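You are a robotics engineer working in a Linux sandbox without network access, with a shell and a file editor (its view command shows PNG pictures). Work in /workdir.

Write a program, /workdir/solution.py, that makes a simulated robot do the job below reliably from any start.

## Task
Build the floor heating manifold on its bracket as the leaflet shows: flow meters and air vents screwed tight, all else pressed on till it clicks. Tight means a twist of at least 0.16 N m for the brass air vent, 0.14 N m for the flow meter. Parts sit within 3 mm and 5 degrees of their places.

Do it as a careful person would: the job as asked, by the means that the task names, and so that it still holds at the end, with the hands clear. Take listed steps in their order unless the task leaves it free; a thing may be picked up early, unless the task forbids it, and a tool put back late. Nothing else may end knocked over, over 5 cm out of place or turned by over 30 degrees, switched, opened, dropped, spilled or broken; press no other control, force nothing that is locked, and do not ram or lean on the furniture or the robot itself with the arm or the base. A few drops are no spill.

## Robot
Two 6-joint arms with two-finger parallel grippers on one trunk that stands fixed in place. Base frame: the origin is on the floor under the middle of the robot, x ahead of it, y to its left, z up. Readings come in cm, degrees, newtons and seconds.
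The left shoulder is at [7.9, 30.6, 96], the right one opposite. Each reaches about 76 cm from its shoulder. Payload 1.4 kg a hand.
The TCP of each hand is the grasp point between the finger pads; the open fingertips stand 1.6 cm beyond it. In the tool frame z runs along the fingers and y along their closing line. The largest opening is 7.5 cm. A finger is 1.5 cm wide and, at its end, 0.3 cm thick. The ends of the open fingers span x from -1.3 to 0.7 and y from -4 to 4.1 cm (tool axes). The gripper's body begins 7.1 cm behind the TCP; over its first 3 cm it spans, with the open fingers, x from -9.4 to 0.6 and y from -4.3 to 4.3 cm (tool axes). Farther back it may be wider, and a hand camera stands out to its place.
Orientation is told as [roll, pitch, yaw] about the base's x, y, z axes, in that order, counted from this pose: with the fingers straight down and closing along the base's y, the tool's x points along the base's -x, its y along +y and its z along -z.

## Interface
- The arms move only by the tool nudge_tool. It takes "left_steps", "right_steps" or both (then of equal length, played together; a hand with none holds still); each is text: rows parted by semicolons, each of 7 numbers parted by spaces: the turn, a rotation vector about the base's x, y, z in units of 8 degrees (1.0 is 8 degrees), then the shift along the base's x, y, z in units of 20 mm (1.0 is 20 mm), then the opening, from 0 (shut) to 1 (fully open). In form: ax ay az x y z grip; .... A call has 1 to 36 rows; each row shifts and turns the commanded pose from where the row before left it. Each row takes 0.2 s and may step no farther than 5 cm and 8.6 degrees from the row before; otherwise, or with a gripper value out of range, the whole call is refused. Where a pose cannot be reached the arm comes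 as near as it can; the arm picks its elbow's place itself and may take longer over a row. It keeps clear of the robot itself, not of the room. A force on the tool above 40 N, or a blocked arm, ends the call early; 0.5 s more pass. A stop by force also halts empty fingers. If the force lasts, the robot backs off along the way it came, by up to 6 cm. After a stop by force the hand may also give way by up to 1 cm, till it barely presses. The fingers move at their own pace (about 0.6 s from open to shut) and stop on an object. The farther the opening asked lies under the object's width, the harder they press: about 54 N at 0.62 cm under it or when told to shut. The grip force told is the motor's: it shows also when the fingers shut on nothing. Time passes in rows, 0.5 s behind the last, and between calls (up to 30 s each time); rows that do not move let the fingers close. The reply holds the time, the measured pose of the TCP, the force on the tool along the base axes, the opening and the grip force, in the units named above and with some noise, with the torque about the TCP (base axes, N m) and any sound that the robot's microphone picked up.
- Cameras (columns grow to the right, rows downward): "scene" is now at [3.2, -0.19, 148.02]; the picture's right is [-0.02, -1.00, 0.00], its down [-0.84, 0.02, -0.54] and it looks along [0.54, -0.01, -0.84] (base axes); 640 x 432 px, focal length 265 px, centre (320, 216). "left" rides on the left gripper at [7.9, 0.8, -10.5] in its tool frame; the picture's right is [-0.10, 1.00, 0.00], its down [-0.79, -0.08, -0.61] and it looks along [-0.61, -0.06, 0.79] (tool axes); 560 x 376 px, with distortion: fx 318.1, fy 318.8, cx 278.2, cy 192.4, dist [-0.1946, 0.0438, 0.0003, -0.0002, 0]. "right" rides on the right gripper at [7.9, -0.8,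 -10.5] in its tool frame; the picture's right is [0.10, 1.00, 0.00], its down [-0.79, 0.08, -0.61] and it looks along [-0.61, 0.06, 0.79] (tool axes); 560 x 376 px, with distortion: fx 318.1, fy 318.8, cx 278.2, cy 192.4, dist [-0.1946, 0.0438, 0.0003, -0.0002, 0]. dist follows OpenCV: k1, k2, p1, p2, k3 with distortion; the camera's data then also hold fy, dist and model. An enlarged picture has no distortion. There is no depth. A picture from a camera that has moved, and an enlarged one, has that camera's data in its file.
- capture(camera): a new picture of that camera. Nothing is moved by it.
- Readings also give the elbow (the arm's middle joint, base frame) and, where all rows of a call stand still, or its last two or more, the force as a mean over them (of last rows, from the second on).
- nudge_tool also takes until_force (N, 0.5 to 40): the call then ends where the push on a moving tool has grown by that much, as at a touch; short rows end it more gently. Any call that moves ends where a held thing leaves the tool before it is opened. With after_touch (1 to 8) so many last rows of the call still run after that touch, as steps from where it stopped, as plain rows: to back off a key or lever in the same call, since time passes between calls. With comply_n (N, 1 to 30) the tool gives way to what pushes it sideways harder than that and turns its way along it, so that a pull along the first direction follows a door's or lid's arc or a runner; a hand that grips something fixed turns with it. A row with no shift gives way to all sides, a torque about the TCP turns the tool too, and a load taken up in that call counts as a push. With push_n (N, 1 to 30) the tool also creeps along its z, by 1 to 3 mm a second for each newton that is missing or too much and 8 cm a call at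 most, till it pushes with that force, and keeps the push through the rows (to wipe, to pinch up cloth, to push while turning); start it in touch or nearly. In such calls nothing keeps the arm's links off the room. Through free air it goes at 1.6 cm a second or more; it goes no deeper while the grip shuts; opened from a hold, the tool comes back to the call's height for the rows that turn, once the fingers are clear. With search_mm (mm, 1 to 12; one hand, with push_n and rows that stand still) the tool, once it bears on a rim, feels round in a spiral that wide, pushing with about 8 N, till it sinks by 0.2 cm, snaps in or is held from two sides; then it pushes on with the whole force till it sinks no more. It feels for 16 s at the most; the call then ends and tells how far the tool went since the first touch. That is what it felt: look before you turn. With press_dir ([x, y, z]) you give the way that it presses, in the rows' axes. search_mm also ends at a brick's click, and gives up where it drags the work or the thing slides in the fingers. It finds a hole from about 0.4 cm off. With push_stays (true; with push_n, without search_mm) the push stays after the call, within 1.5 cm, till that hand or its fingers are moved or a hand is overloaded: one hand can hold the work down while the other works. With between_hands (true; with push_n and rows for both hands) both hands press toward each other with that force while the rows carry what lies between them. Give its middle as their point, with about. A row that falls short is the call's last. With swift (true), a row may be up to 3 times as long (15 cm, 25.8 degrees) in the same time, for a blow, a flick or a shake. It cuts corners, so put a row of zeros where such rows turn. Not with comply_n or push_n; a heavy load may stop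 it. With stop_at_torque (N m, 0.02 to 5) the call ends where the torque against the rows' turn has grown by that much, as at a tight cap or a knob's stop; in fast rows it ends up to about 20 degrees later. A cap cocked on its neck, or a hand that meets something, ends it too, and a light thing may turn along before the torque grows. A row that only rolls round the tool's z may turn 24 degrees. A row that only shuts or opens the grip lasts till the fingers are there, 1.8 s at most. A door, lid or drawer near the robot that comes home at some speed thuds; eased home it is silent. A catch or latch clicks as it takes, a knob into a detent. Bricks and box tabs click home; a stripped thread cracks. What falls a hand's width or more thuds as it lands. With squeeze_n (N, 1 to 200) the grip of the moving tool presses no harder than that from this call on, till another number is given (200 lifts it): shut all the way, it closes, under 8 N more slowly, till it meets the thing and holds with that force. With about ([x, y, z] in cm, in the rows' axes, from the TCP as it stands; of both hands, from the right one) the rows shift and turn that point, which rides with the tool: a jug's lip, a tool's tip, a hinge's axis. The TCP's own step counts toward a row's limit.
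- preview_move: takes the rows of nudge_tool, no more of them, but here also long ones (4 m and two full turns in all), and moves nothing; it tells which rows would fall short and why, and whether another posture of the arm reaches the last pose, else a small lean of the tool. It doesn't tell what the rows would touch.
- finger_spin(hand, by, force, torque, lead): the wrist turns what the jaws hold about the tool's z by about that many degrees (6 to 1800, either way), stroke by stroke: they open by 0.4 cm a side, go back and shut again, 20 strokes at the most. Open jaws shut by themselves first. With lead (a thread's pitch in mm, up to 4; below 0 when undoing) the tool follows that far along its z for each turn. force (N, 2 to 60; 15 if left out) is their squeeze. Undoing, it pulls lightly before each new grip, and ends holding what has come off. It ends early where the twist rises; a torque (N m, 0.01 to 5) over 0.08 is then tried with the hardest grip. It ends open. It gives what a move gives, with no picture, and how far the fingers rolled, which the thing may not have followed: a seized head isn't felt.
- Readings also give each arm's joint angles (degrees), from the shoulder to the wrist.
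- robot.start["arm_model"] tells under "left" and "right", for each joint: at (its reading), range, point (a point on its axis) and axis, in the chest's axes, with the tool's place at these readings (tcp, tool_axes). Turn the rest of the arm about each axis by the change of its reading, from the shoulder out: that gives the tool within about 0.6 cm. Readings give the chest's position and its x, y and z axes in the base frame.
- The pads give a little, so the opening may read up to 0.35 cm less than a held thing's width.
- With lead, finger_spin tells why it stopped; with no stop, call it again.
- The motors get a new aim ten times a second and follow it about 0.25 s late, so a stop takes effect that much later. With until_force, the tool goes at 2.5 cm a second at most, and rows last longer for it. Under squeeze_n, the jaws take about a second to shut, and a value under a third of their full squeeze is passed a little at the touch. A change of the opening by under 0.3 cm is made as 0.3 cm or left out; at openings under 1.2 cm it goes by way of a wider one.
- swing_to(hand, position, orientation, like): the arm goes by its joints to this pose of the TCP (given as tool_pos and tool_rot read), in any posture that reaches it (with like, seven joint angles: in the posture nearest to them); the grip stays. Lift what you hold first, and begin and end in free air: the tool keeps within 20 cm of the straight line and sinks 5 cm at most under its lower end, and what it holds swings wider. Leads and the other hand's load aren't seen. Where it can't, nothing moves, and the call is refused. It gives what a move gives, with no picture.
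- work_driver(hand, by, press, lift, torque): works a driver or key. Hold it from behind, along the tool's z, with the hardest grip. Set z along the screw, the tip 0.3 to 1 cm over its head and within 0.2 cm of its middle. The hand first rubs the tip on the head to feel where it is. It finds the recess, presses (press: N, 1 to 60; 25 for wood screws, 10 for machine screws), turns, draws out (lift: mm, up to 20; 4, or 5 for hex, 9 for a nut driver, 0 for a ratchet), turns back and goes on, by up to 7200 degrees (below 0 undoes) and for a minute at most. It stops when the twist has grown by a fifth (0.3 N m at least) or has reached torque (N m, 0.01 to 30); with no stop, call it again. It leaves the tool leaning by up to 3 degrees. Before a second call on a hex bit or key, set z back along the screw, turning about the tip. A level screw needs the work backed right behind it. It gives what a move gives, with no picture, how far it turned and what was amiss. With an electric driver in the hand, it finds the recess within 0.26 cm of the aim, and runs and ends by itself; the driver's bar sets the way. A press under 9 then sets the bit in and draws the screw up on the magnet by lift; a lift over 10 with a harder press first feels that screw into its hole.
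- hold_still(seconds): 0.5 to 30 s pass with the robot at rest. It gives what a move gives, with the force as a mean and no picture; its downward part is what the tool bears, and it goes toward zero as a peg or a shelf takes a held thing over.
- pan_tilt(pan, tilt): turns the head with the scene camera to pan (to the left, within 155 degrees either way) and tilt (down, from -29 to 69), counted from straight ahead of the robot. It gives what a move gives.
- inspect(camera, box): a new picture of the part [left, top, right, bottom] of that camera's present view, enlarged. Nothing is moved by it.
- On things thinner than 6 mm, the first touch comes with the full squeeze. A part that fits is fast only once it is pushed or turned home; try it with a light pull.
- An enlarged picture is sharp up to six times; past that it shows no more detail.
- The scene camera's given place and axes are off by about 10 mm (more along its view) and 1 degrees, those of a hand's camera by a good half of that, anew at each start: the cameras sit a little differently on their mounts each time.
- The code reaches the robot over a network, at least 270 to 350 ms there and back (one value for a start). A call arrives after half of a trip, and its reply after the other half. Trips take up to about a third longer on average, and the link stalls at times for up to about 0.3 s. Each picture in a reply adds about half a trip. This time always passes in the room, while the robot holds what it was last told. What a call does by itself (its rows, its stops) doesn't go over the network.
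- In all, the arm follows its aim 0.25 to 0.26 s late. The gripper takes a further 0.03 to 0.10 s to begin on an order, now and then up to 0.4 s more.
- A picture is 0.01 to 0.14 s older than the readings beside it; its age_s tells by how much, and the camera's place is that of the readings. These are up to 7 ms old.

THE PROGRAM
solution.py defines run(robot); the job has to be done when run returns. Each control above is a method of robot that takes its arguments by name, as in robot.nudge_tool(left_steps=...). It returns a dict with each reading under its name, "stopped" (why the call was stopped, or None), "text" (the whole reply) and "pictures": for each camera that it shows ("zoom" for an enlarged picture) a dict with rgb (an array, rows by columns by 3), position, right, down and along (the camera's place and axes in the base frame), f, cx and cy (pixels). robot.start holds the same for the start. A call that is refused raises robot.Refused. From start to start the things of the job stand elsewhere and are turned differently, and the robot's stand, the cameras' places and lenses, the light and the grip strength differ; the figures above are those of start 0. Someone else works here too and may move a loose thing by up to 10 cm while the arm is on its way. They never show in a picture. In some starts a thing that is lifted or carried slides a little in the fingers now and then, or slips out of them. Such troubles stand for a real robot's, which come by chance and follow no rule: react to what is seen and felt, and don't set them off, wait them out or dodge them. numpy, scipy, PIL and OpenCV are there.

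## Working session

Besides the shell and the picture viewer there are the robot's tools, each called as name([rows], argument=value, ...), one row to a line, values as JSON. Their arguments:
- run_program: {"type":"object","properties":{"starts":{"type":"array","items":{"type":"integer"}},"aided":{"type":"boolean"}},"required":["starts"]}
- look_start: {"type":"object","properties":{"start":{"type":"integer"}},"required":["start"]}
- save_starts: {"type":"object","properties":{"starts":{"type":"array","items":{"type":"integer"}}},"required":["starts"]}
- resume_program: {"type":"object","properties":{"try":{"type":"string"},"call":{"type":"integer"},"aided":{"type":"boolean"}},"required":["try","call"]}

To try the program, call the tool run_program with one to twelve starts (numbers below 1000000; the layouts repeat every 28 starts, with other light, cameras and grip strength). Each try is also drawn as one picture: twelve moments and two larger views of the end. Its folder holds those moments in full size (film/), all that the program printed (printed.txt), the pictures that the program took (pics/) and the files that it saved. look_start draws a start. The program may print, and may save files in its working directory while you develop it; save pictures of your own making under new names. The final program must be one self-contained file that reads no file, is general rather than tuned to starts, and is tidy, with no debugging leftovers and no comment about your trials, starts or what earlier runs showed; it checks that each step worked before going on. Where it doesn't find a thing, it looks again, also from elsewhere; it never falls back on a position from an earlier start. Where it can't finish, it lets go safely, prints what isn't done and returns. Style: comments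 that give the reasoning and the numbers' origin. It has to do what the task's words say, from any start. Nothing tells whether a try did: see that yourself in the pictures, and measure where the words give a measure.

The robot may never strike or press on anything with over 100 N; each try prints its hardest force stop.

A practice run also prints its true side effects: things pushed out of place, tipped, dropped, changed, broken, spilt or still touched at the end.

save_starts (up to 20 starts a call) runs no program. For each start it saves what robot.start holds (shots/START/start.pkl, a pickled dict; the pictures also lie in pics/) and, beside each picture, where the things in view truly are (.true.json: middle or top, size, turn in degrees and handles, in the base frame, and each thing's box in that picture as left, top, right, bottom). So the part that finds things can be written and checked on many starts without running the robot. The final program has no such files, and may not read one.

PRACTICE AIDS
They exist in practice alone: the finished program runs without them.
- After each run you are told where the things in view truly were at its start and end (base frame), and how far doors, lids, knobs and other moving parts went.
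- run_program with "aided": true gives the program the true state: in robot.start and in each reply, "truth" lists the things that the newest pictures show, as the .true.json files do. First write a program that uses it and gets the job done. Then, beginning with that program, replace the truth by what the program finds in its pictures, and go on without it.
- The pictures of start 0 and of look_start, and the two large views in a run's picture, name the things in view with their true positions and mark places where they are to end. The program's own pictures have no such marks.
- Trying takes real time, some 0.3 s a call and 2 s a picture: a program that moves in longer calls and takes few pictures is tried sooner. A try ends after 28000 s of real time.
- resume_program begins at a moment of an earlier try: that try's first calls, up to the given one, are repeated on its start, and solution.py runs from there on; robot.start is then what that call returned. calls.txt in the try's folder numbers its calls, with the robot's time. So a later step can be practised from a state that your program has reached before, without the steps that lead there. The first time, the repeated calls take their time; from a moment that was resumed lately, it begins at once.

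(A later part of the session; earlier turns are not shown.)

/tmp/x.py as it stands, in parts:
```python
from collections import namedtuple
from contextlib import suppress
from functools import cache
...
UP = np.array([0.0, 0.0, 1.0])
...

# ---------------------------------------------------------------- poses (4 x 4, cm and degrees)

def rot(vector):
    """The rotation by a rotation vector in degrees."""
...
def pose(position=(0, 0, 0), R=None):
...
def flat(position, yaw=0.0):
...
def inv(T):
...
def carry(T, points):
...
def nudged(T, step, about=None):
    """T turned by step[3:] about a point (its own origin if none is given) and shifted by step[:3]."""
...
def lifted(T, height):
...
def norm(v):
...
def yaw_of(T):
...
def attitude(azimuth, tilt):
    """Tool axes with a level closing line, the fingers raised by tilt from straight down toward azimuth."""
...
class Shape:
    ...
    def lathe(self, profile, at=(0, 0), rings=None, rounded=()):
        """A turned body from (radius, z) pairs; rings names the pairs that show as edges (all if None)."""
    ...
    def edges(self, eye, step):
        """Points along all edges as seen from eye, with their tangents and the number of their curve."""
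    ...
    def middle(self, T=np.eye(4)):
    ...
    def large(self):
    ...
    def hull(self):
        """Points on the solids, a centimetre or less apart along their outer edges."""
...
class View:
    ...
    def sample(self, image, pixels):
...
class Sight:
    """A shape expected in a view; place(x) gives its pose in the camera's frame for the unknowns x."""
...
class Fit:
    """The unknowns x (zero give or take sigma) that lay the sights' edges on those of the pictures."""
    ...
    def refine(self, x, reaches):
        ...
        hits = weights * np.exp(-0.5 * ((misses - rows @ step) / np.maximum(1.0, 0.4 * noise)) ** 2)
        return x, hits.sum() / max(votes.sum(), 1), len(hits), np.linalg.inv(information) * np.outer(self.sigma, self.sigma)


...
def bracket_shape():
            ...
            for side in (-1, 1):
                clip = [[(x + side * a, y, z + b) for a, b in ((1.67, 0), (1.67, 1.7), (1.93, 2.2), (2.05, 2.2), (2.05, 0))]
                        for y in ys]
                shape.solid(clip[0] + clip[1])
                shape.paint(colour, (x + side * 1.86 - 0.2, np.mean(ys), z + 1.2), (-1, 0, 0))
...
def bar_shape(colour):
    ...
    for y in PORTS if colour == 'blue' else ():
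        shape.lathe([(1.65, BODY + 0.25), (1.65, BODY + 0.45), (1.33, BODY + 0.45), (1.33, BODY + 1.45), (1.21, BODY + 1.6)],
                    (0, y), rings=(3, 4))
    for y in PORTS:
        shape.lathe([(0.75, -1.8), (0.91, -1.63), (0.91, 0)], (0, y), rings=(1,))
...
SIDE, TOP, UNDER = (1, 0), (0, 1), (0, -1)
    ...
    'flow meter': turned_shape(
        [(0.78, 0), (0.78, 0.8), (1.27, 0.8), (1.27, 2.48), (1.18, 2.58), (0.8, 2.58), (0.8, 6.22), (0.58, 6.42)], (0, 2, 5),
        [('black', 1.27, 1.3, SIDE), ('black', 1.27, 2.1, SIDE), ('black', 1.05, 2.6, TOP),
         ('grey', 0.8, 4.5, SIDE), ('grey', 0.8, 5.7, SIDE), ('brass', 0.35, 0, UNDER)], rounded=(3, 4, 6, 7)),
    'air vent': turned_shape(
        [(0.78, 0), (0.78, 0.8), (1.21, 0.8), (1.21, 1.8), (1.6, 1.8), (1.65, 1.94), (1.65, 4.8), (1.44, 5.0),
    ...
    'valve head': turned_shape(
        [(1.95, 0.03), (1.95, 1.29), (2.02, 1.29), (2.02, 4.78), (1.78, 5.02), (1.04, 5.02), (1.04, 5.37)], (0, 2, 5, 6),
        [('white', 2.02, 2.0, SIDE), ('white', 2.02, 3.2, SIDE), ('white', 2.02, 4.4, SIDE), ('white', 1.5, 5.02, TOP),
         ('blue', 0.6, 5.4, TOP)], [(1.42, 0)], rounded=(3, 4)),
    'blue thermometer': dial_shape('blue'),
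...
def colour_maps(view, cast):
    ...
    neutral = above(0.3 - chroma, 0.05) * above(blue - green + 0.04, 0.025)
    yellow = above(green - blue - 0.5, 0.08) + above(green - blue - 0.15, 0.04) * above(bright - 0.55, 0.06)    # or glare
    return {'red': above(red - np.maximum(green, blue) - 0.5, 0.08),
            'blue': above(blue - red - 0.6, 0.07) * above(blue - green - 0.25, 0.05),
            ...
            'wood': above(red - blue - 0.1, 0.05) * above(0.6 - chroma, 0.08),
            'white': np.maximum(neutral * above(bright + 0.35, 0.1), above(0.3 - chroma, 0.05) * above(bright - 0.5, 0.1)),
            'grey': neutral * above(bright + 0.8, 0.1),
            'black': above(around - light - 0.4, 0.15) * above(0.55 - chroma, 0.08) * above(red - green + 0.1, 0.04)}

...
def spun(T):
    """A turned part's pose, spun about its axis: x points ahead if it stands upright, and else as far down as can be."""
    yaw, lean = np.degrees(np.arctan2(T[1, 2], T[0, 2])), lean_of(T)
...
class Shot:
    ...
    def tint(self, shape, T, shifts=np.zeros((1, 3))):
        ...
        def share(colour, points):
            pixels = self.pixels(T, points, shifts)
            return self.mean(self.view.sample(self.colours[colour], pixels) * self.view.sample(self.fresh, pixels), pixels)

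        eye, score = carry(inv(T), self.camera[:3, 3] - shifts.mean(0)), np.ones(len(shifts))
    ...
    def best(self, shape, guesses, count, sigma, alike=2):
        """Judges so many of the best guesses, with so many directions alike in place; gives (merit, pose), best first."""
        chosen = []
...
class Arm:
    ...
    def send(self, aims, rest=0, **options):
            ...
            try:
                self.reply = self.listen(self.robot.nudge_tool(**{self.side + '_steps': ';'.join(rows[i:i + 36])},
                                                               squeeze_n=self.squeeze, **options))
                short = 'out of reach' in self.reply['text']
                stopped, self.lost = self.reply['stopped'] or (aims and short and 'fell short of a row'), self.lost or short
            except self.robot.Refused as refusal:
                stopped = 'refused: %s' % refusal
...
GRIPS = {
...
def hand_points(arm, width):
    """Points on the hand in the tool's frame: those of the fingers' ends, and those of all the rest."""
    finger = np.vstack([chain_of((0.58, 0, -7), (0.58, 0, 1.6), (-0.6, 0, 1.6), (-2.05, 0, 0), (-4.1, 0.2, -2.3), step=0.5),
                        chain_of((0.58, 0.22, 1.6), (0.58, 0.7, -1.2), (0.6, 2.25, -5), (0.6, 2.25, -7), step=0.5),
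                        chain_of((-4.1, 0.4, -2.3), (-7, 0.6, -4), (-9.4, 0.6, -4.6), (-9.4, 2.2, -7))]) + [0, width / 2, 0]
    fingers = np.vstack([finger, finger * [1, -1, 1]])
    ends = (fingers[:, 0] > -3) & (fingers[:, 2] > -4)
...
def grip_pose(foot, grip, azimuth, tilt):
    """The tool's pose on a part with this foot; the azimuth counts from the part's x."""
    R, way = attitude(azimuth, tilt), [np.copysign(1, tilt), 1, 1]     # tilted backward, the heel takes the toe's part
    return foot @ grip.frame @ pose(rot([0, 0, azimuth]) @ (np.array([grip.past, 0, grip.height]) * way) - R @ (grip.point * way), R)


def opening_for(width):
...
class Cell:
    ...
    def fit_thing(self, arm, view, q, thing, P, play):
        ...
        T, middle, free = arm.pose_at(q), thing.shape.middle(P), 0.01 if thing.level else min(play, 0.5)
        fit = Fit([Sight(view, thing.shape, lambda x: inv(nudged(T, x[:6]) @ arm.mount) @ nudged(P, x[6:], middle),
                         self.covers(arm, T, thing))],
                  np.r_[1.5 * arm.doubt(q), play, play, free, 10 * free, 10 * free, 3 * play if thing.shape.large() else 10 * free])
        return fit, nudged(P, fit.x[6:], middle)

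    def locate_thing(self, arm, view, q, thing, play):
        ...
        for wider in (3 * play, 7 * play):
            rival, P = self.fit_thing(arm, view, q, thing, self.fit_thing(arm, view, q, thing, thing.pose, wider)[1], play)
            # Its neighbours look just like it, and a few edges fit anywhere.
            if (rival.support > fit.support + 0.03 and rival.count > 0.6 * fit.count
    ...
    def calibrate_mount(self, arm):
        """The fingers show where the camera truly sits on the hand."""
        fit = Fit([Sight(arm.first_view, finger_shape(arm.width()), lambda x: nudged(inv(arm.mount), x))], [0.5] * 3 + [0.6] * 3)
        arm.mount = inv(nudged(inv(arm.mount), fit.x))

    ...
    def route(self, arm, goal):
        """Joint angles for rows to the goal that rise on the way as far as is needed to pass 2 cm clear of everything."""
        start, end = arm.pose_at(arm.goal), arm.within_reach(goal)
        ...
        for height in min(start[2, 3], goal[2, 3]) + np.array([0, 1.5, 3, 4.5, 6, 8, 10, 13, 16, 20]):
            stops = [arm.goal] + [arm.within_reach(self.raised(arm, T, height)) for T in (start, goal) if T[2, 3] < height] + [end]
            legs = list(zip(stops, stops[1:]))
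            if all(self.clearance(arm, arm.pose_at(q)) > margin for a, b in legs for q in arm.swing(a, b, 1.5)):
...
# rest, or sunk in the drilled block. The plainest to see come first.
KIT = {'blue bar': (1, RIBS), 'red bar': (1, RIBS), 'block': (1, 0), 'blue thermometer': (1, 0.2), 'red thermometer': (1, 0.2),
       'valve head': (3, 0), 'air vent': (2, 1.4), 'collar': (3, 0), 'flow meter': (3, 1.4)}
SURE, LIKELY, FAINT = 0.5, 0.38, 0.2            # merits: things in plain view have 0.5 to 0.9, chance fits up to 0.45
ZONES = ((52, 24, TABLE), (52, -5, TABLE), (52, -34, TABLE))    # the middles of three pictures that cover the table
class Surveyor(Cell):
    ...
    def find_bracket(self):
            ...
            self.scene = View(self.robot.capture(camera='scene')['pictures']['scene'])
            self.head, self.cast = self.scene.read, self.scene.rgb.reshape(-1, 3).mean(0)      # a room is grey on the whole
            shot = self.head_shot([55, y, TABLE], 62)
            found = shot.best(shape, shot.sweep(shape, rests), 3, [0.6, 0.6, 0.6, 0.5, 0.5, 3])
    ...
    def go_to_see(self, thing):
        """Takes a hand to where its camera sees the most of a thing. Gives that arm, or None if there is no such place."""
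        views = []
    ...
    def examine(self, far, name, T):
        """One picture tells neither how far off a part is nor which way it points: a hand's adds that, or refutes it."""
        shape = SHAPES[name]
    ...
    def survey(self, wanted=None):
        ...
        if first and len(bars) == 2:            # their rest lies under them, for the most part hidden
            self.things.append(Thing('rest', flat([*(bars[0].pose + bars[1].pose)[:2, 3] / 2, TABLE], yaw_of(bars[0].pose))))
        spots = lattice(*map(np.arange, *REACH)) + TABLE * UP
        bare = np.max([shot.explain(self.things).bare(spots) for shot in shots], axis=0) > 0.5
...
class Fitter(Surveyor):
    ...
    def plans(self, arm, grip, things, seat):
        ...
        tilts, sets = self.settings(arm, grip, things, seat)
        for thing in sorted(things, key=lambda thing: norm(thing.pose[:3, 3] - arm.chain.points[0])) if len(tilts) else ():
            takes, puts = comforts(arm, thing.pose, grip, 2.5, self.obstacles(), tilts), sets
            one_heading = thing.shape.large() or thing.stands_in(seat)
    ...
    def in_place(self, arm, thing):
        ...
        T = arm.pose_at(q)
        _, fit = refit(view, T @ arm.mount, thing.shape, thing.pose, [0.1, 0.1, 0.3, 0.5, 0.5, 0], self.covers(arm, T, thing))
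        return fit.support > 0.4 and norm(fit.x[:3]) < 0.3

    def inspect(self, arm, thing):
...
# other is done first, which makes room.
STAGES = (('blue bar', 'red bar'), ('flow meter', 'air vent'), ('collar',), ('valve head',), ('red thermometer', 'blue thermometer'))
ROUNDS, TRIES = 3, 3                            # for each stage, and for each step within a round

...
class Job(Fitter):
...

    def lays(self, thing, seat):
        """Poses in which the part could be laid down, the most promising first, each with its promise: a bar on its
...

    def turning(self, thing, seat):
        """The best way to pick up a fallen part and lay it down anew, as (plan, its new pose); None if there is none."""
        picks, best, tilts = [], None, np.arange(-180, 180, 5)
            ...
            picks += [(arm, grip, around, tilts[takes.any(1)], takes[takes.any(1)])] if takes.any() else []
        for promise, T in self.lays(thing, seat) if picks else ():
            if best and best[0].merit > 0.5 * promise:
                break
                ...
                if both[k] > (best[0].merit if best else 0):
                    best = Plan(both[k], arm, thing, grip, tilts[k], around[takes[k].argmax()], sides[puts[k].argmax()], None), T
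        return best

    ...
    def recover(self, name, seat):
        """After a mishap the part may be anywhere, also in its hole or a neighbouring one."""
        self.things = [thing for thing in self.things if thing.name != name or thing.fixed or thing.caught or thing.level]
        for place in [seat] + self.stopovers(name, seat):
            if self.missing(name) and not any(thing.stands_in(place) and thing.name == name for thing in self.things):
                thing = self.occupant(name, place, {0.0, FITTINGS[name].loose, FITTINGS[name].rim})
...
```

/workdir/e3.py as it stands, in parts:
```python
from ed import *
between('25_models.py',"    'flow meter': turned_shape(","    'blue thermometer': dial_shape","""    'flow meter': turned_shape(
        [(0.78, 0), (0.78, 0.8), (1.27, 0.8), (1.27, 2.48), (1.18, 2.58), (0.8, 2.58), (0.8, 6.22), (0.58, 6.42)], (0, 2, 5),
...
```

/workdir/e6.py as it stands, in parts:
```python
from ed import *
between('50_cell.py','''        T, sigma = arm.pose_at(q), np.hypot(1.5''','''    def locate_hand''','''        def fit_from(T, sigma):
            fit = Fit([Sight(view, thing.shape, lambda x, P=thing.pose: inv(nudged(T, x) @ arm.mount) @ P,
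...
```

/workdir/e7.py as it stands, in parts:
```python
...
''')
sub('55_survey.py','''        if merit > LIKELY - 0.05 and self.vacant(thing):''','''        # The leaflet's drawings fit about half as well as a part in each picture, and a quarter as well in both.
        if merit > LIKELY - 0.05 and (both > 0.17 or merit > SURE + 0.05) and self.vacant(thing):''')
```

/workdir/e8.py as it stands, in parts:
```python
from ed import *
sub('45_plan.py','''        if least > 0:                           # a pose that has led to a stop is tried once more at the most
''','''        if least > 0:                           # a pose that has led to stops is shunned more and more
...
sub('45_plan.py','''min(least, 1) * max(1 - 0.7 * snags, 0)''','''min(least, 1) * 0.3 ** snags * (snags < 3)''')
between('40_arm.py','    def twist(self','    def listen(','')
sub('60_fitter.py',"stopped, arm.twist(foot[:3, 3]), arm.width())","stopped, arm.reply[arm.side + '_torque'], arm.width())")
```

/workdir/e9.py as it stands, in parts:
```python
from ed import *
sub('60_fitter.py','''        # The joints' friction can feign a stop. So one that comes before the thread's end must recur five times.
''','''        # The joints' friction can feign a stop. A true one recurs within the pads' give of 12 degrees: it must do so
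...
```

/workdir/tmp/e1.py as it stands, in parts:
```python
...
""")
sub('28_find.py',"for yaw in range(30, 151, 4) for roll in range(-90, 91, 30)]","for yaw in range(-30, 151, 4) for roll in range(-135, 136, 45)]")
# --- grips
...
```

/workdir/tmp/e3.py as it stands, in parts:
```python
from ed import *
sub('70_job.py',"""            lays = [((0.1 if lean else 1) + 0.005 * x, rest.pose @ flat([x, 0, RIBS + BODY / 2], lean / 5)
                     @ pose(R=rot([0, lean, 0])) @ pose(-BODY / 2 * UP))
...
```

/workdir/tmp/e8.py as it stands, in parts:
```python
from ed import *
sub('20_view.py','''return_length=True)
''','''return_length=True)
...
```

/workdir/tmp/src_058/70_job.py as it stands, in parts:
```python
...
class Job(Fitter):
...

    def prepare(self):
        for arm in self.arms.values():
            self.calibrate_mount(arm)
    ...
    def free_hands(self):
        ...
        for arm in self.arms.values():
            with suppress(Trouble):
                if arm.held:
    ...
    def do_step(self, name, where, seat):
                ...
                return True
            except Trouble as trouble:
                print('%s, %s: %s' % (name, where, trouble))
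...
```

```bash
cd /workdir; cat > e10.py <<'E'
from ed import *
import re,glob
# section rules: shorter
for f in glob.glob('/workdir/src/*.py'):
    s=open(f).read()
    s=re.sub(r'^# -{64} (.*)$',lambda m:'# '+'-'*(115-len(m.group(1))-3)+' '+m.group(1),s,flags=re.M)
    open(f,'w').write(s)
sub('00_base.py','from collections import namedtuple\n','''"""Builds the floor heating manifold on its bracket, in the leaflet's order.

The head's camera finds the bracket and the parts by fitting models of their edges and colours to its pictures. The
joints' readings are some millimetres and degrees off, so each hand learns its true pose from its own camera, with the
bracket as the datum. Every part is looked at before it is gripped, in the fingers, in its hole and once it is mounted.
Push fits are pressed till they click, and threads are turned till the twist stops them. After a mishap the hands let go
and the table is searched anew.

Lengths are in cm, angles in degrees, forces in N; a pose is a 4 x 4 matrix in the base frame, unless told otherwise.
"""
from collections import namedtuple
''')
sub('00_base.py',' poses (4 x 4, cm and degrees)','-'*24+' poses')
sub('20_view.py','''        return x, hits.sum() / max(votes.sum(), 1), len(hits), np.linalg.inv(information) * np.outer(self.sigma, self.sigma)
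''','''        cov = np.linalg.inv(information) * np.outer(self.sigma, self.sigma)
        return x, hits.sum() / max(votes.sum(), 1), len(hits), cov
''')
sub('25_models.py','''                clip = [[(x + side * a, y, z + b) for a, b in ((1.67, 0), (1.67, 1.7), (1.93, 2.2), (2.05, 2.2), (2.05, 0))]
                        for y in ys]
''','''                section = (1.67, 0), (1.67, 1.7), (1.93, 2.2), (2.05, 2.2), (2.05, 0)
                clip = [[(x + side * a, y, z + b) for a, b in section] for y in ys]
''')
sub('25_models.py','''        shape.lathe([(1.65, BODY + 0.25), (1.65, BODY + 0.45), (1.33, BODY + 0.45), (1.33, BODY + 1.45), (1.21, BODY + 1.6)],
                    (0, y), rings=(3, 4))
''','''        boss = (1.65, 0.25), (1.65, 0.45), (1.33, 0.45), (1.33, 1.45), (1.21, 1.6)
        shape.lathe([(r, BODY + z) for r, z in boss], (0, y), rings=(3, 4))
''')
sub('25_models.py','''(0.8, 6.22), (0.58, 6.42)], (0, 2, 5),
        [('black', 1.27, 1.3, SIDE), ('black', 1.27, 2.1, SIDE), ('black', 1.05, 2.6, TOP),
''','''(0.8, 6.22), (0.58, 6.42)],
        (0, 2, 5),
        [('black', 1.27, 1.3, SIDE), ('black', 1.27, 2.1, SIDE), ('black', 1.05, 2.6, TOP),
''')
sub('25_models.py','''(1.04, 5.02), (1.04, 5.37)], (0, 2, 5, 6),
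''','''(1.04, 5.02), (1.04, 5.37)],
        (0, 2, 5, 6),
''')
sub('28_find.py','''    yellow = above(green - blue - 0.5, 0.08) + above(green - blue - 0.15, 0.04) * above(bright - 0.55, 0.06)    # or glare
''','''    glare = above(green - blue - 0.15, 0.04) * above(bright - 0.55, 0.06)       # on brass, it washes the yellow out
    yellow = above(green - blue - 0.5, 0.08) + glare
''')
sub('28_find.py','''            'white': np.maximum(neutral * above(bright + 0.35, 0.1), above(0.3 - chroma, 0.05) * above(bright - 0.5, 0.1)),
''','''            'white': np.maximum(neutral * above(bright + 0.35, 0.1),
                                above(0.3 - chroma, 0.05) * above(bright - 0.5, 0.1)),
''')
sub('28_find.py','''"""A turned part's pose, spun about its axis: x points ahead if it stands upright, and else as far down as can be."""''',
 '''"""A turned part's pose, spun about its axis so that x points ahead if it stands, and else most nearly down."""''')
sub('28_find.py','''            return self.mean(self.view.sample(self.colours[colour], pixels) * self.view.sample(self.fresh, pixels), pixels)
''','''            values = self.view.sample(self.colours[colour], pixels) * self.view.sample(self.fresh, pixels)
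            return self.mean(values, pixels)
''')
sub('28_find.py','''"""Judges so many of the best guesses, with so many directions alike in place; gives (merit, pose), best first."""''',
 '''"""Judges so many of the best guesses, at most alike of them in one place; gives (merit, pose), best first."""''')
sub('40_arm.py','''                self.reply = self.listen(self.robot.nudge_tool(**{self.side + '_steps': ';'.join(rows[i:i + 36])},
                                                               squeeze_n=self.squeeze, **options))
                short = 'out of reach' in self.reply['text']
                stopped, self.lost = self.reply['stopped'] or (aims and short and 'fell short of a row'), self.lost or short
''','''                steps = {self.side + '_steps': ';'.join(rows[i:i + 36])}
                self.reply = self.listen(self.robot.nudge_tool(**steps, squeeze_n=self.squeeze, **options))
                short = 'out of reach' in self.reply['text']
                stopped = self.reply['stopped'] or (aims and short and 'fell short of a row')
                self.lost = self.lost or short
''')
sub('45_plan.py','''    finger = np.vstack([chain_of((0.58, 0, -7), (0.58, 0, 1.6), (-0.6, 0, 1.6), (-2.05, 0, 0), (-4.1, 0.2, -2.3), step=0.5),
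                        chain_of((0.58, 0.22, 1.6), (0.58, 0.7, -1.2), (0.6, 2.25, -5), (0.6, 2.25, -7), step=0.5),
                        chain_of((-4.1, 0.4, -2.3), (-7, 0.6, -4), (-9.4, 0.6, -4.6), (-9.4, 2.2, -7))]) + [0, width / 2, 0]
''','''    inner = chain_of((0.58, 0, -7), (0.58, 0, 1.6), (-0.6, 0, 1.6), (-2.05, 0, 0), (-4.1, 0.2, -2.3), step=0.5)
    outer = chain_of((0.58, 0.22, 1.6), (0.58, 0.7, -1.2), (0.6, 2.25, -5), (0.6, 2.25, -7), step=0.5)
    heel = chain_of((-4.1, 0.4, -2.3), (-7, 0.6, -4), (-9.4, 0.6, -4.6), (-9.4, 2.2, -7))
    finger = np.vstack([inner, outer, heel]) + [0, width / 2, 0]
''')
sub('45_plan.py','''    R, way = attitude(azimuth, tilt), [np.copysign(1, tilt), 1, 1]     # tilted backward, the heel takes the toe's part
    return foot @ grip.frame @ pose(rot([0, 0, azimuth]) @ (np.array([grip.past, 0, grip.height]) * way) - R @ (grip.point * way), R)
''','''    R, way = attitude(azimuth, tilt), [np.copysign(1, tilt), 1, 1]     # tilted backward, the heel takes the toe's part
    spot = rot([0, 0, azimuth]) @ (np.array([grip.past, 0, grip.height]) * way)
    return foot @ grip.frame @ pose(spot - R @ (grip.point * way), R)
''')
sub('50_cell.py','''        fit = Fit([Sight(view, thing.shape, lambda x: inv(nudged(T, x[:6]) @ arm.mount) @ nudged(P, x[6:], middle),
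                         self.covers(arm, T, thing))],
                  np.r_[1.5 * arm.doubt(q), play, play, free, 10 * free, 10 * free, 3 * play if thing.shape.large() else 10 * free])
''','''        spin = 3 * play if thing.shape.large() else 10 * free
        fit = Fit([Sight(view, thing.shape, lambda x: inv(nudged(T, x[:6]) @ arm.mount) @ nudged(P, x[6:], middle),
                         self.covers(arm, T, thing))],
                  np.r_[1.5 * arm.doubt(q), play, play, free, 10 * free, 10 * free, spin])
''')
sub('50_cell.py','''            rival, P = self.fit_thing(arm, view, q, thing, self.fit_thing(arm, view, q, thing, thing.pose, wider)[1], play)
''','''            _, rough = self.fit_thing(arm, view, q, thing, thing.pose, wider)
            rival, P = self.fit_thing(arm, view, q, thing, rough, play)
''')
sub('50_cell.py','''        fit = Fit([Sight(arm.first_view, finger_shape(arm.width()), lambda x: nudged(inv(arm.mount), x))], [0.5] * 3 + [0.6] * 3)
''','''        fingers = Sight(arm.first_view, finger_shape(arm.width()), lambda x: nudged(inv(arm.mount), x))
        fit = Fit([fingers], [0.5] * 3 + [0.6] * 3)                     # the mount's scatter, as the robot's data tell it
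''')
sub('50_cell.py','''        fit = Fit([fingers], [0.5] * 3 + [0.6] * 3)                     # the mount's scatter, as the robot's data tell it
''','''        fit = Fit([fingers], [0.5] * 3 + [0.6] * 3)             # the scatter that the robot's description gives
''')
sub('50_cell.py','''"""Joint angles for rows to the goal that rise on the way as far as is needed to pass 2 cm clear of everything."""''',
'''"""Joint angles for rows to the goal, which rise on the way as far as is needed to pass 2 cm clear of all."""''')
sub('50_cell.py','''            stops = [arm.goal] + [arm.within_reach(self.raised(arm, T, height)) for T in (start, goal) if T[2, 3] < height] + [end]
''','''            highs = [arm.within_reach(self.raised(arm, T, height)) for T in (start, goal) if T[2, 3] < height]
            stops = [arm.goal, *highs, end]
''')
sub('55_survey.py','''KIT = {'blue bar': (1, RIBS), 'red bar': (1, RIBS), 'block': (1, 0), 'blue thermometer': (1, 0.2), 'red thermometer': (1, 0.2),
       'valve head''','''KIT = {'blue bar': (1, RIBS), 'red bar': (1, RIBS), 'block': (1, 0),
       'blue thermometer': (1, 0.2), 'red thermometer': (1, 0.2),
       'valve head''')
sub('55_survey.py','''            self.head, self.cast = self.scene.read, self.scene.rgb.reshape(-1, 3).mean(0)      # a room is grey on the whole
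''','''            self.head = self.scene.read
            self.cast = self.scene.rgb.reshape(-1, 3).mean(0)           # a room is grey on the whole
''')
sub('55_survey.py','''"""Takes a hand to where its camera sees the most of a thing. Gives that arm, or None if there is no such place."""''',
'''"""Takes a hand to where its camera sees the most of a thing. Gives that arm, or None if none gets there."""''')
sub('55_survey.py','''"""One picture tells neither how far off a part is nor which way it points: a hand's adds that, or refutes it."""''',
'''"""One picture tells neither how far off a part is nor how it points: a hand's adds that, or refutes it."""''')
sub('55_survey.py','''            self.things.append(Thing('rest', flat([*(bars[0].pose + bars[1].pose)[:2, 3] / 2, TABLE], yaw_of(bars[0].pose))))
''','''            between = (bars[0].pose + bars[1].pose)[:2, 3] / 2
            self.things.append(Thing('rest', flat([*between, TABLE], yaw_of(bars[0].pose))))
''')
sub('60_fitter.py','''        for thing in sorted(things, key=lambda thing: norm(thing.pose[:3, 3] - arm.chain.points[0])) if len(tilts) else ():
''','''        if not len(tilts):
            return
        for thing in sorted(things, key=lambda thing: norm(thing.pose[:3, 3] - arm.chain.points[0])):
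''')
sub('60_fitter.py','''        _, fit = refit(view, T @ arm.mount, thing.shape, thing.pose, [0.1, 0.1, 0.3, 0.5, 0.5, 0], self.covers(arm, T, thing))
''','''        _, fit = refit(view, T @ arm.mount, thing.shape, thing.pose, [0.1, 0.1, 0.3, 0.5, 0.5, 0],
                       self.covers(arm, T, thing))
''')
sub('70_job.py','''('collar',), ('valve head',), ('red thermometer', 'blue thermometer'))''','''('collar',), ('valve head',),
          ('red thermometer', 'blue thermometer'))''')
between('70_job.py','    def lays(self','    def turning(self','''    def lays_of_bar(self, bar):
        """Poses in which a bar could be laid on its rest, each with its promise. Upright is best. On its side it is
        best far from the bracket, with its bosses turned toward the robot."""
        others = [other for other in self.things if other is not bar and not other.shape.slab]
        for rest, lean, x in product(self.named('rest'), FALLEN[bar.name][1], (4, 0, -4)):
            for turn in {0, lean / 5}:
                T = rest.pose @ flat([x, 0, RIBS + BODY / 2], turn) @ pose(R=rot([0, lean, 0])) @ pose(-BODY / 2 * UP)
                if room(carry(T, bar.shape.hull()), others) > 1.5:
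                    yield (0.1 + 0.001 * abs(turn) if lean else 1) + 0.005 * x, T

    def lays_of_part(self, thing, seat):
        """The same for a small part: well within the bare table near the robot, and so that it can be brought on to
        its seat from there."""
        spots = {np.argmax(np.minimum(self.leeway, 6) - 0.25 * np.linalg.norm(self.bare - [41, y, TABLE], axis=1))
                 for y in range(-36, 37, 12)}
        ways = [(arm, grip, *self.settings(arm, grip, [thing], seat))
                for arm, grip in product(self.arms.values(), GRIPS[thing.name])]
        things = self.obstacles(thing)
        for spot, lean, heading in product(self.bare[list(spots)], FALLEN[thing.name][1], range(0, 360, 30)):
            T = flat(spot, heading) @ pose(R=rot([0, lean, 0])) @ pose(-thing.shape.middle())
            T = lifted(T, TABLE - carry(T, thing.shape.hull())[:, 2].min())
            if room(carry(T, thing.shape.hull()), things[1:]) > 1.5:
                onward = [np.minimum(comforts(arm, T, grip, 2.5, things, tilts, [0])[:, 0], sets.max(1)).max()
                          for arm, grip, tilts, sets in ways if len(tilts)]
                # Short ways count more: the part is carried low and not near the table's edges.
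                yield (0.1 + min(max(onward, default=0), 0.5)) * np.exp(-norm(spot - thing.middle()) / 40), T

''')
sub('70_job.py','''"""The best way to pick up a fallen part and lay it down anew, as (plan, its new pose); None if there is none."""''',
'''"""The best way to pick up a fallen part and lay it down anew, as (plan, its new pose), or None."""''')
sub('70_job.py','''        for promise, T in self.lays(thing, seat) if picks else ():
''','''        if not picks:
            return None
        lays = self.lays_of_bar(thing) if thing.shape.large() else self.lays_of_part(thing, seat)
        for promise, T in sorted(lays, key=lambda lay: -lay[0]):
''')
sub('70_job.py','''                    best = Plan(both[k], arm, thing, grip, tilts[k], around[takes[k].argmax()], sides[puts[k].argmax()], None), T
''','''                    azimuths = around[takes[k].argmax()], sides[puts[k].argmax()]
                    best = Plan(both[k], arm, thing, grip, tilts[k], *azimuths, None), T
''')
sub('70_job.py','''        self.things = [thing for thing in self.things if thing.name != name or thing.fixed or thing.caught or thing.level]
''','''        self.things = [thing for thing in self.things
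                       if thing.name != name or thing.fixed or thing.caught or thing.level]
''')
E
python e10.py; python final.py /tmp/x.py; python chk.py /tmp/x.py; awk 'length>120' /tmp/x.py; grep -n "^# ---" /tmp/x.py; grep -n "lays(" *.py | head
```

```text
2220 lines; longest 120 ; over 120: 0
never used run
25:# ----------------------------------------------------------------------------------------------------------- poses
97:# -------------------------------------------------------------------------- shapes: visible edges and solid bodies
247:# ---------------------------------------------------------------------------- pictures, and fitting shapes to them
465:# ---------------------------------------------------------- the kit and the hands, measured from enlarged pictures
649:# ----------------------------------------------------------------------- finding things by their colours and edges
828:# ------------------------------------------------------------------------------------------------- an arm's joints
889:# -------------------------------------------------------------------- moving an arm, and knowing where it truly is
1132:# -------------------------------------------------------- choosing how to hold the hand, and ways through the room
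1285:# ------------------------------------------------------------------------------------------ the robot at its table
1464:# ------------------------------------------------------------------------------------ finding what is on the table
1649:# ---------------------------------------------------------------------- taking a part and bringing it to its place
1985:# --------------------------------------------------------------------------------------------------------- the job
e10.py:137:between('70_job.py','    def lays(self','    def turning(self','''    def lays_of_bar(self, bar):
e10.py:167:sub('70_job.py','''        for promise, T in self.lays(thing, seat) if picks else ():
solution.py:2048:    def lays(self, thing, seat):
solution.py:2080:        for promise, T in self.lays(thing, seat) if picks else ():
```

```bash
cd /workdir; cat > e11.py <<'E'
from ed import *
sub('70_job.py','''    def prepare(self):
''','''    def faults(self):
        """What may cut a step short: a trouble, a refused call, or a picture that leaves a fit without any data."""
        return Trouble, self.robot.Refused, ValueError

    def prepare(self):
''')
s=open('/workdir/src/70_job.py').read()
s=s.replace('with suppress(Trouble):','with suppress(*self.faults()):').replace('except Trouble as trouble:','except self.faults() as trouble:')
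open('/workdir/src/70_job.py','w').write(s)
E
python e11.py; grep -n "faults" src/*.py; grep -ln "turning\|turn_over" t*.py; cat tmp/exp_inject.py; cat lib.py | head -50
```

```text
src/45_plan.py:11:Grip = namedtuple('Grip', 'height past width squeeze point frame', defaults=[200, TOE, np.eye(4)])
src/60_fitter.py:7:Fitting = namedtuple('Fitting', 'clear rim throat loose weight', defaults=[0.0])
src/70_job.py:28:    def faults(self):
src/70_job.py:182:            with suppress(*self.faults()):
src/70_job.py:187:            with suppress(*self.faults()):
src/70_job.py:190:            with suppress(*self.faults()):
src/70_job.py:212:            except self.faults() as trouble:
src/70_job.py:222:        except self.faults() as trouble:
t22.py
t31.py
RNG=[None];ARMED=[False];SEEN=set();RATE=0.3
_travel=Cell.travel
def _travel2(self,arm,goal,rest=3):
    if ARMED[0] and arm.held:
        ARMED[0]=False;emulate_drop(self,arm,goal,RNG[0],RNG[0].choice([0,15,30]))
    _travel(self,arm,goal,rest)
Cell.travel=_travel2
_survey=Surveyor.survey
def _survey2(self,wanted=None):
    _survey(self,wanted)
    if wanted:
        print('   TRUTH',wanted,[(t['centre'],t['tilt']) for t in self.robot.truth if NAMES.get(t['name'])==wanted],'KNOWN',[(t.middle(),round(lean_of(t.pose))) for t in self.named(wanted) if not t.level],'missing',[n for n in KIT if self.missing(n)])
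Surveyor.survey=_survey2
_do2=Job.do_step
def _do_step2(self,name,where,seat):
    if (name,where) not in SEEN: SEEN.add((name,where));ARMED[0]=RNG[0].random()<RATE
    return _do2(self,name,where,seat)
Job.do_step=_do_step2
def go(robot):
    c=Job(Proxy(robot));c.prepare();RNG[0]=np.random.default_rng(int(abs(c.things[-1].pose[0,3])*1000))
    left=c.steps
    for stage in STAGES:
        for name in stage*ROUNDS:
            for step in [s for s in left if s[0]==name]:
                if name=='collar' and any(s[0]=='flow meter' and s[1].split()[0]==step[1].split()[0] for s in left): continue
                if not c.do_step(*step): break
                left=[o for o in left if o is not step]
        if any('bar' in s[0] for s in left): break
    c.free_hands();say('LEFT',[s[:2] for s in left],'t',c.robot.t)
import glob,pickle,time,json,sys
for f in sorted(glob.glob('/workdir/src/[0-8]*.py')): exec(compile(open(f).read(),f,'exec'))
from util import pic,load
cv2.setNumThreads(1)
from PIL import Image
np.set_printoptions(precision=2,suppress=True,linewidth=200)
_c=open('/workdir/cal.py').read();exec(_c[_c.index('def overlay'):])
def pics(folder,kind=''): return sorted(glob.glob(f'/workdir/runs/{folder}/pics/*{kind}.png'))
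def start(st): return pickle.load(open(f'/workdir/shots/{st}/start.pkl','rb'))
from pk import picmap
def ck(run,tag):
    import types
    m=types.ModuleType('devns');m.__dict__.update(globals())
    class Proxy: pass
    m.Proxy=Proxy;sys.modules['devns']=m
    class U(pickle.Unpickler):
        def persistent_load(s,k):
            a=np.load(f'/workdir/runs/{run}/'+k);return a.astype(np.float32) if a.dtype==np.float16 else a
    return U(open(f'/workdir/runs/{run}/ck_{tag}.pkl','rb')).load()
def shot(run,call): return View(load(picmap(run)[call]))
def draw(view,items,scale=2,flip=True):
    """items: (shape, in_camera, covers, colour)"""
    return overlay(view,[(Trace(view,s,T,cv).pixels(T),col) for s,T,cv,col in items],scale,flip=flip)
```

```bash
cd /workdir; cat tmp/exp_full.py tmp/exp_inject.py > exp.py; ./mk.sh
```

```text
(no output)
```

run_program(starts=[122,123,124,125], aided=true)

```text
start 122: the program ran to its end; ended at 2585 s after 1132 calls; force stops 0; side effects: heat dial blue on the floor; picture: runs/059_start122/film.png
truly, at the start (base frame, cm): red flow bar middle [55.9, 29.3, 78.3], turned -7.0 degrees; blue return bar middle [54.9, 21.4, 78.3], turned -7.0 degrees; flow meter middle [64.4, -25.8, 78.6], turned -69.0 degrees; flow meter middle [66.5, -31.4, 78.6], turned -69.0 degrees; flow meter middle [68.7, -37.0, 78.6], turned -69.0 degrees; red locking collar middle [44.8, 6.8, 74.9], turned -77.0 degrees; red locking collar middle [46.4, -3.1, 74.9], turned -91.0 degrees; red locking collar middle [44.0, -13.1, 74.9], turned -115.0 degrees; brass air vent middle [58.8, -28.0, 78.3], turned -69.0 degrees; brass air vent middle [63.0, -39.2, 78.3], turned -69.0 degrees; white valve head middle [45.0, -23.4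, 76.7], turned -92.0 degrees; white valve head middle [44.7, -30.4, 76.7], turned -100.0 degrees; white valve head middle [45.1, -38.9, 76.7], turned -108.0 degrees; red thermometer middle [52.7, -30.3, 75.8], turned -69.0 degrees; blue thermometer middle [57.0, -41.5, 75.8], turned -69.0 degrees; bar rest middle [56.2, 25.3, 75.3], turned -97.0 degrees
truly, at the end (base frame, cm): red flow bar middle [62.5, -0.8, 84.3], turned -90.0 degrees; blue return bar middle [52.5, -0.8, 80.3], turned -90.0 degrees; flow meter middle [62.5, -1.5, 89.0], turned -63.0 degrees; flow meter middle [62.5, 4.0, 89.0], turned -38.0 degrees; flow meter middle [62.5, -7.0, 89.0], turned -8.0 degrees; red locking collar middle [62.5, 4.0, 87.9], turned -78.0 degrees; red locking collar middle [62.5, -7.0, 87.9], turned -84.0 degrees; red locking collar middle [62.5, -1.5, 87.9], turned -166.0 degrees; brass air vent middle [52.5, -13.3, 84.7], turned 167.0 degrees; brass air vent middle [62.5, -13.3, 88.7], turned 7.0 degrees; white valve head middle [52.5, 4.0, 84.8], turned -55.0 degrees; white valve head middle [52.5, -7.0, 84.9], turned -100.0 degrees; white valve head middle [52.5, -1.5, 84.8], turned -107.0 degrees; red thermometer middle [62.5, 10.3, 87.5], turned -65.0 degrees; bar rest middle [56.2, 25.3, 75.3], turned -97.0 degrees
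LEFT [('blue thermometer', 'blue bar')] t 2584.5

start 123: the program ran to its end; ended at 506 s after 126 calls; force stops 0; side effects: none; picture: runs/059_start123/film.png
truly, at the start (base frame, cm): red flow bar middle [46.1, 24.1, 78.3], turned 21.0 degrees; blue return bar middle [49.0, 16.6, 78.3], turned 21.0 degrees; flow meter middle [58.6, -26.8, 78.6], turned -94.0 degrees; flow meter middle [58.2, -32.8, 78.6], turned -94.0 degrees; flow meter middle [57.9, -38.7, 78.6], turned -94.0 degrees; red locking collar middle [40.6, 3.5, 74.9], turned -59.0 degrees; red locking collar middle [40.3, -6.7, 74.9], turned -96.0 degrees; red locking collar middle [37.8, -13.7, 74.9], turned -86.0 degrees; brass air vent middle [52.6, -26.4, 78.3], turned -94.0 degrees; brass air vent middle [51.9, -38.4, 78.3], turned -94.0 degrees; white valve head middle [35.5, -22.5, 76.7], turned -78.0 degrees; white valve head middle [38.6, -33.6, 76.7], turned -79.0 degrees; white valve head middle [38.0, -43.7, 76.7], turned -79.0 degrees; red thermometer middle [46.1, -26.0, 75.8], turned -94.0 degrees; blue thermometer middle [45.4, -37.9, 75.8], turned -94.0 degrees; bar rest middle [48.3, 20.7, 75.3], turned -69.0 degrees
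truly, at the end (base frame, cm): red flow bar middle [57.5, -5.7, 84.3], turned -90.0 degrees; blue return bar middle [50.1, 8.6, 76.8], turned 5.0 degrees; flow meter middle [58.6, -26.8, 78.6], turned -94.0 degrees; flow meter middle [58.2, -32.8, 78.6], turned -94.0 degrees; flow meter middle [57.9, -38.7, 78.6], turned -94.0 degrees; red locking collar middle [40.6, 3.5, 74.9], turned -59.0 degrees; red locking collar middle [40.3, -6.7, 74.9], turned -96.0 degrees; red locking collar middle [37.8, -13.7, 74.9], turned -86.0 degrees; brass air vent middle [52.6, -26.4, 78.3], turned -94.0 degrees; brass air vent middle [51.9, -38.4, 78.3], turned -94.0 degrees; white valve head middle [35.5, -22.5, 76.7], turned -78.0 degrees; white valve head middle [38.6, -33.6, 76.7], turned -79.0 degrees; white valve head middle [38.0, -43.7, 76.7], turned -79.0 degrees; red thermometer middle [46.1, -26.0, 75.8], turned -94.0 degrees; blue thermometer middle [45.4, -37.9, 75.8], turned -94.0 degrees; bar rest middle [48.2, 20.6, 75.3], turned -69.0 degrees
LEFT [('blue bar', 'front rail'), ('flow meter', 'left socket'), ('flow meter', 'middle socket'), ('flow meter', 'right socket'), ('air vent', 'red bar'), ('air vent', 'blue bar'), ('collar', 'left meter'), ('collar', 'middle meter'), ('collar', 'right meter'), ('valve head', 'left boss'), ('valve head', 'middle boss'), ('valve head', 'right boss'), ('red thermometer', 'red bar'), ('blue thermometer', 'blue bar')] t 505.6

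start 124: the program ran to its end; ended at 2187 s after 955 calls; force stops 0; side effects: none; picture: runs/059_start124/film.png
truly, at the start (base frame, cm): red flow bar middle [49.2, 32.1, 78.3], turned -1.0 degrees; blue return bar middle [49.0, 24.1, 78.3], turned -1.0 degrees; flow meter middle [65.9, -25.8, 78.6], turned -88.0 degrees; flow meter middle [66.2, -31.8, 78.6], turned -88.0 degrees; flow meter middle [66.4, -37.8, 78.6], turned -88.0 degrees; red locking collar middle [44.7, 13.1, 74.9], turned -116.0 degrees; red locking collar middle [44.7, 4.8, 74.9], turned -74.0 degrees; red locking collar middle [44.3, -15.8, 74.9], turned -120.0 degrees; brass air vent middle [59.9, -26.0, 78.3], turned -88.0 degrees; brass air vent middle [60.4, -38.0, 78.3], turned -88.0 degrees; white valve head middle [41.4, -23.0, 76.7], turned -88.0 degrees; white valve head middle [46.7, -30.3, 76.7], turned -80.0 degrees; white valve head middle [46.7, -39.4, 76.7], turned -76.0 degrees; red thermometer middle [53.4, -26.3, 75.8], turned -88.0 degrees; blue thermometer middle [53.9, -38.3, 75.8], turned -88.0 degrees; bar rest middle [49.9, 28.1, 75.3], turned -91.0 degrees
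truly, at the end (base frame, cm): red flow bar middle [62.5, -0.8, 84.3], turned -90.0 degrees; blue return bar middle [52.5, -0.8, 80.3], turned -90.0 degrees; flow meter middle [62.5, 4.0, 89.0], turned -64.0 degrees; flow meter middle [62.5, -1.5, 89.0], turned -39.0 degrees; flow meter middle [62.5, -7.0, 89.0], turned -53.0 degrees; red locking collar middle [62.5, -7.0, 87.9], turned -134.0 degrees; red locking collar middle [62.5, -1.5, 87.9], turned -75.0 degrees; red locking collar middle [62.5, 4.0, 87.9], turned -60.0 degrees; brass air vent middle [62.6, -13.3, 88.7], turned -3.0 degrees; brass air vent middle [52.5, -13.3, 84.7], turned -98.0 degrees; white valve head middle [52.5, 4.0, 84.8], turned -52.0 degrees; white valve head middle [52.5, -7.0, 84.8], turned -97.0 degrees; white valve head middle [52.5, -1.5, 84.8], turned -76.0 degrees; red thermometer middle [62.4, 10.3, 87.5], turned -57.0 degrees; blue thermometer middle [52.5, 10.3, 83.5], turned -72.0 degrees; bar rest middle [49.9, 28.0, 75.3], turned -92.0 degrees
LEFT [] t 2187.2

start 125: the program ran to its end; ended at 2484 s after 1042 calls; force stops 0; side effects: none; picture: runs/059_start125/film.png
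truly, at the start (base frame, cm): red flow bar middle [52.4, 23.5, 78.3], turned 18.0 degrees; blue return bar middle [54.9, 15.9, 78.3], turned 18.0 degrees; flow meter middle [67.1, -28.8, 78.6], turned -102.0 degrees; flow meter middle [65.9, -34.7, 78.6], turned -102.0 degrees; flow meter middle [64.6, -40.6, 78.6], turned -102.0 degrees; red locking collar middle [45.0, 3.7, 74.9], turned -67.0 degrees; red locking collar middle [44.6, -7.7, 74.9], turned -82.0 degrees; red locking collar middle [44.3, -2.4, 74.9], turned -92.0 degrees; brass air vent middle [61.2, -27.6, 78.3], turned -102.0 degrees; brass air vent middle [58.8, -39.3, 78.3], turned -102.0 degrees; white valve head middle [40.3, -20.1, 76.7], turned -74.0 degrees; white valve head middle [45.4, -26.4, 76.7], turned -94.0 degrees; white valve head middle [41.7, -40.3, 76.7], turned -66.0 degrees; red thermometer middle [54.9, -26.2, 75.8], turned -102.0 degrees; blue thermometer middle [52.4, -38.0, 75.8], turned -102.0 degrees; bar rest middle [54.4, 20.0, 75.3], turned -72.0 degrees
truly, at the end (base frame, cm): red flow bar middle [62.5, -5.8, 84.3], turned -90.0 degrees; blue return bar middle [52.5, -5.8, 80.3], turned -90.0 degrees; flow meter middle [62.5, -6.5, 89.0], turned -69.0 degrees; flow meter middle [62.5, -1.0, 89.0], turned -27.0 degrees; flow meter middle [62.5, -12.0, 89.0], turned -16.0 degrees; red locking collar middle [62.5, -1.0, 87.9], turned -69.0 degrees; red locking collar middle [62.5, -12.0, 87.9], turned -98.0 degrees; red locking collar middle [62.5, -6.5, 87.9], turned -78.0 degrees; brass air vent middle [52.4, -18.3, 84.7], turned -79.0 degrees; brass air vent middle [62.4, -18.3, 88.7], turned -101.0 degrees; white valve head middle [52.5, -1.0, 84.9],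 turned -34.0 degrees; white valve head middle [52.5, -6.5, 84.8], turned -20.0 degrees; white valve head middle [52.4, -12.0, 84.9], turned -14.0 degrees; red thermometer middle [62.6, 5.3, 87.5], turned -124.0 degrees; blue thermometer middle [52.6, 5.3, 83.5], turned -139.0 degrees; bar rest middle [54.4, 20.0, 75.3], turned -72.0 degrees
LEFT [] t 2483.9
```

```bash
cd /workdir; grep -n "EMULATED\|^blue \|^red \|^flow \|^air \|^collar\|^valve\|FAILED" runs/059_start122/log.txt | cut -c1-200 | tail -22; echo; grep -n "EMULATED\|^blue \|^red \|FAILED\|TRUTH" runs/059_start123/log.txt | cut -c1-260 | head -12
```

```text
255:EMULATED DROP air vent from [ 58.13 -23.73  88.71] tumble 0
257:air vent, red bar: the air vent has left the fingers
324:EMULATED DROP air vent from [ 60.14 -31.15  85.17] tumble 0
325:air vent, blue bar: the air vent has left the fingers
439:EMULATED DROP collar from [ 42.85 -10.83  85.22] tumble 15
440:collar, middle meter: the collar has left the fingers
636:EMULATED DROP red thermometer from [ 51.36 -29.19  90.98] tumble 30
638:red thermometer, red bar: the red thermometer has left the fingers
691:EMULATED DROP blue thermometer from [ 55.68 -37.66  90.32] tumble 30
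693:blue thermometer, blue bar: the blue thermometer has left the fingers
699:blue thermometer, blue bar: no blue thermometer is in sight
705:blue thermometer, blue bar: no blue thermometer is in sight
706:FAILED 14 blue thermometer 93 s 
714:blue thermometer, blue bar: no blue thermometer is in sight
720:blue thermometer, blue bar: no blue thermometer is in sight
726:blue thermometer, blue bar: no blue thermometer is in sight
727:FAILED 14 blue thermometer 85 s 
735:blue thermometer, blue bar: no blue thermometer is in sight
741:blue thermometer, blue bar: no blue thermometer is in sight
747:blue thermometer, blue bar: no blue thermometer is in sight
748:FAILED 14 blue thermometer 86 s 

33:EMULATED DROP blue bar from [52.18 16.53 88.99] tumble 15
34:blue bar, front rail: the blue bar has left the fingers
37:   TRUTH blue bar [([50.1, 8.6, 76.8], 90)] KNOWN [(array([50.73,  8.91, 78.75]), 92)] missing []
41:blue bar, front rail: the blue bar is out of this grip's reach now
44:   TRUTH blue bar [([50.1, 8.6, 76.8], 90)] KNOWN [(array([50.73,  8.91, 78.75]), 92)] missing []
48:blue bar, front rail: the blue bar is out of this grip's reach now
49:FAILED 0 blue bar 143 s [50.1, 8.6] t90 z75.0
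54:   TRUTH blue bar [([50.1, 8.6, 76.8], 90)] KNOWN [(array([50.74,  8.91, 78.74]), 92)] missing []
83:blue bar, front rail: the blue bar is out of this grip's reach now
86:   TRUTH blue bar [([50.1, 8.6, 76.8], 90)] KNOWN [(array([50.89,  8.94, 78.5 ]), 92)] missing []
90:blue bar, front rail: the blue bar is out of this grip's reach now
93:   TRUTH blue bar [([50.1, 8.6, 76.8], 90)] KNOWN [(array([50.9 ,  8.94, 78.49]), 92)] missing []
```

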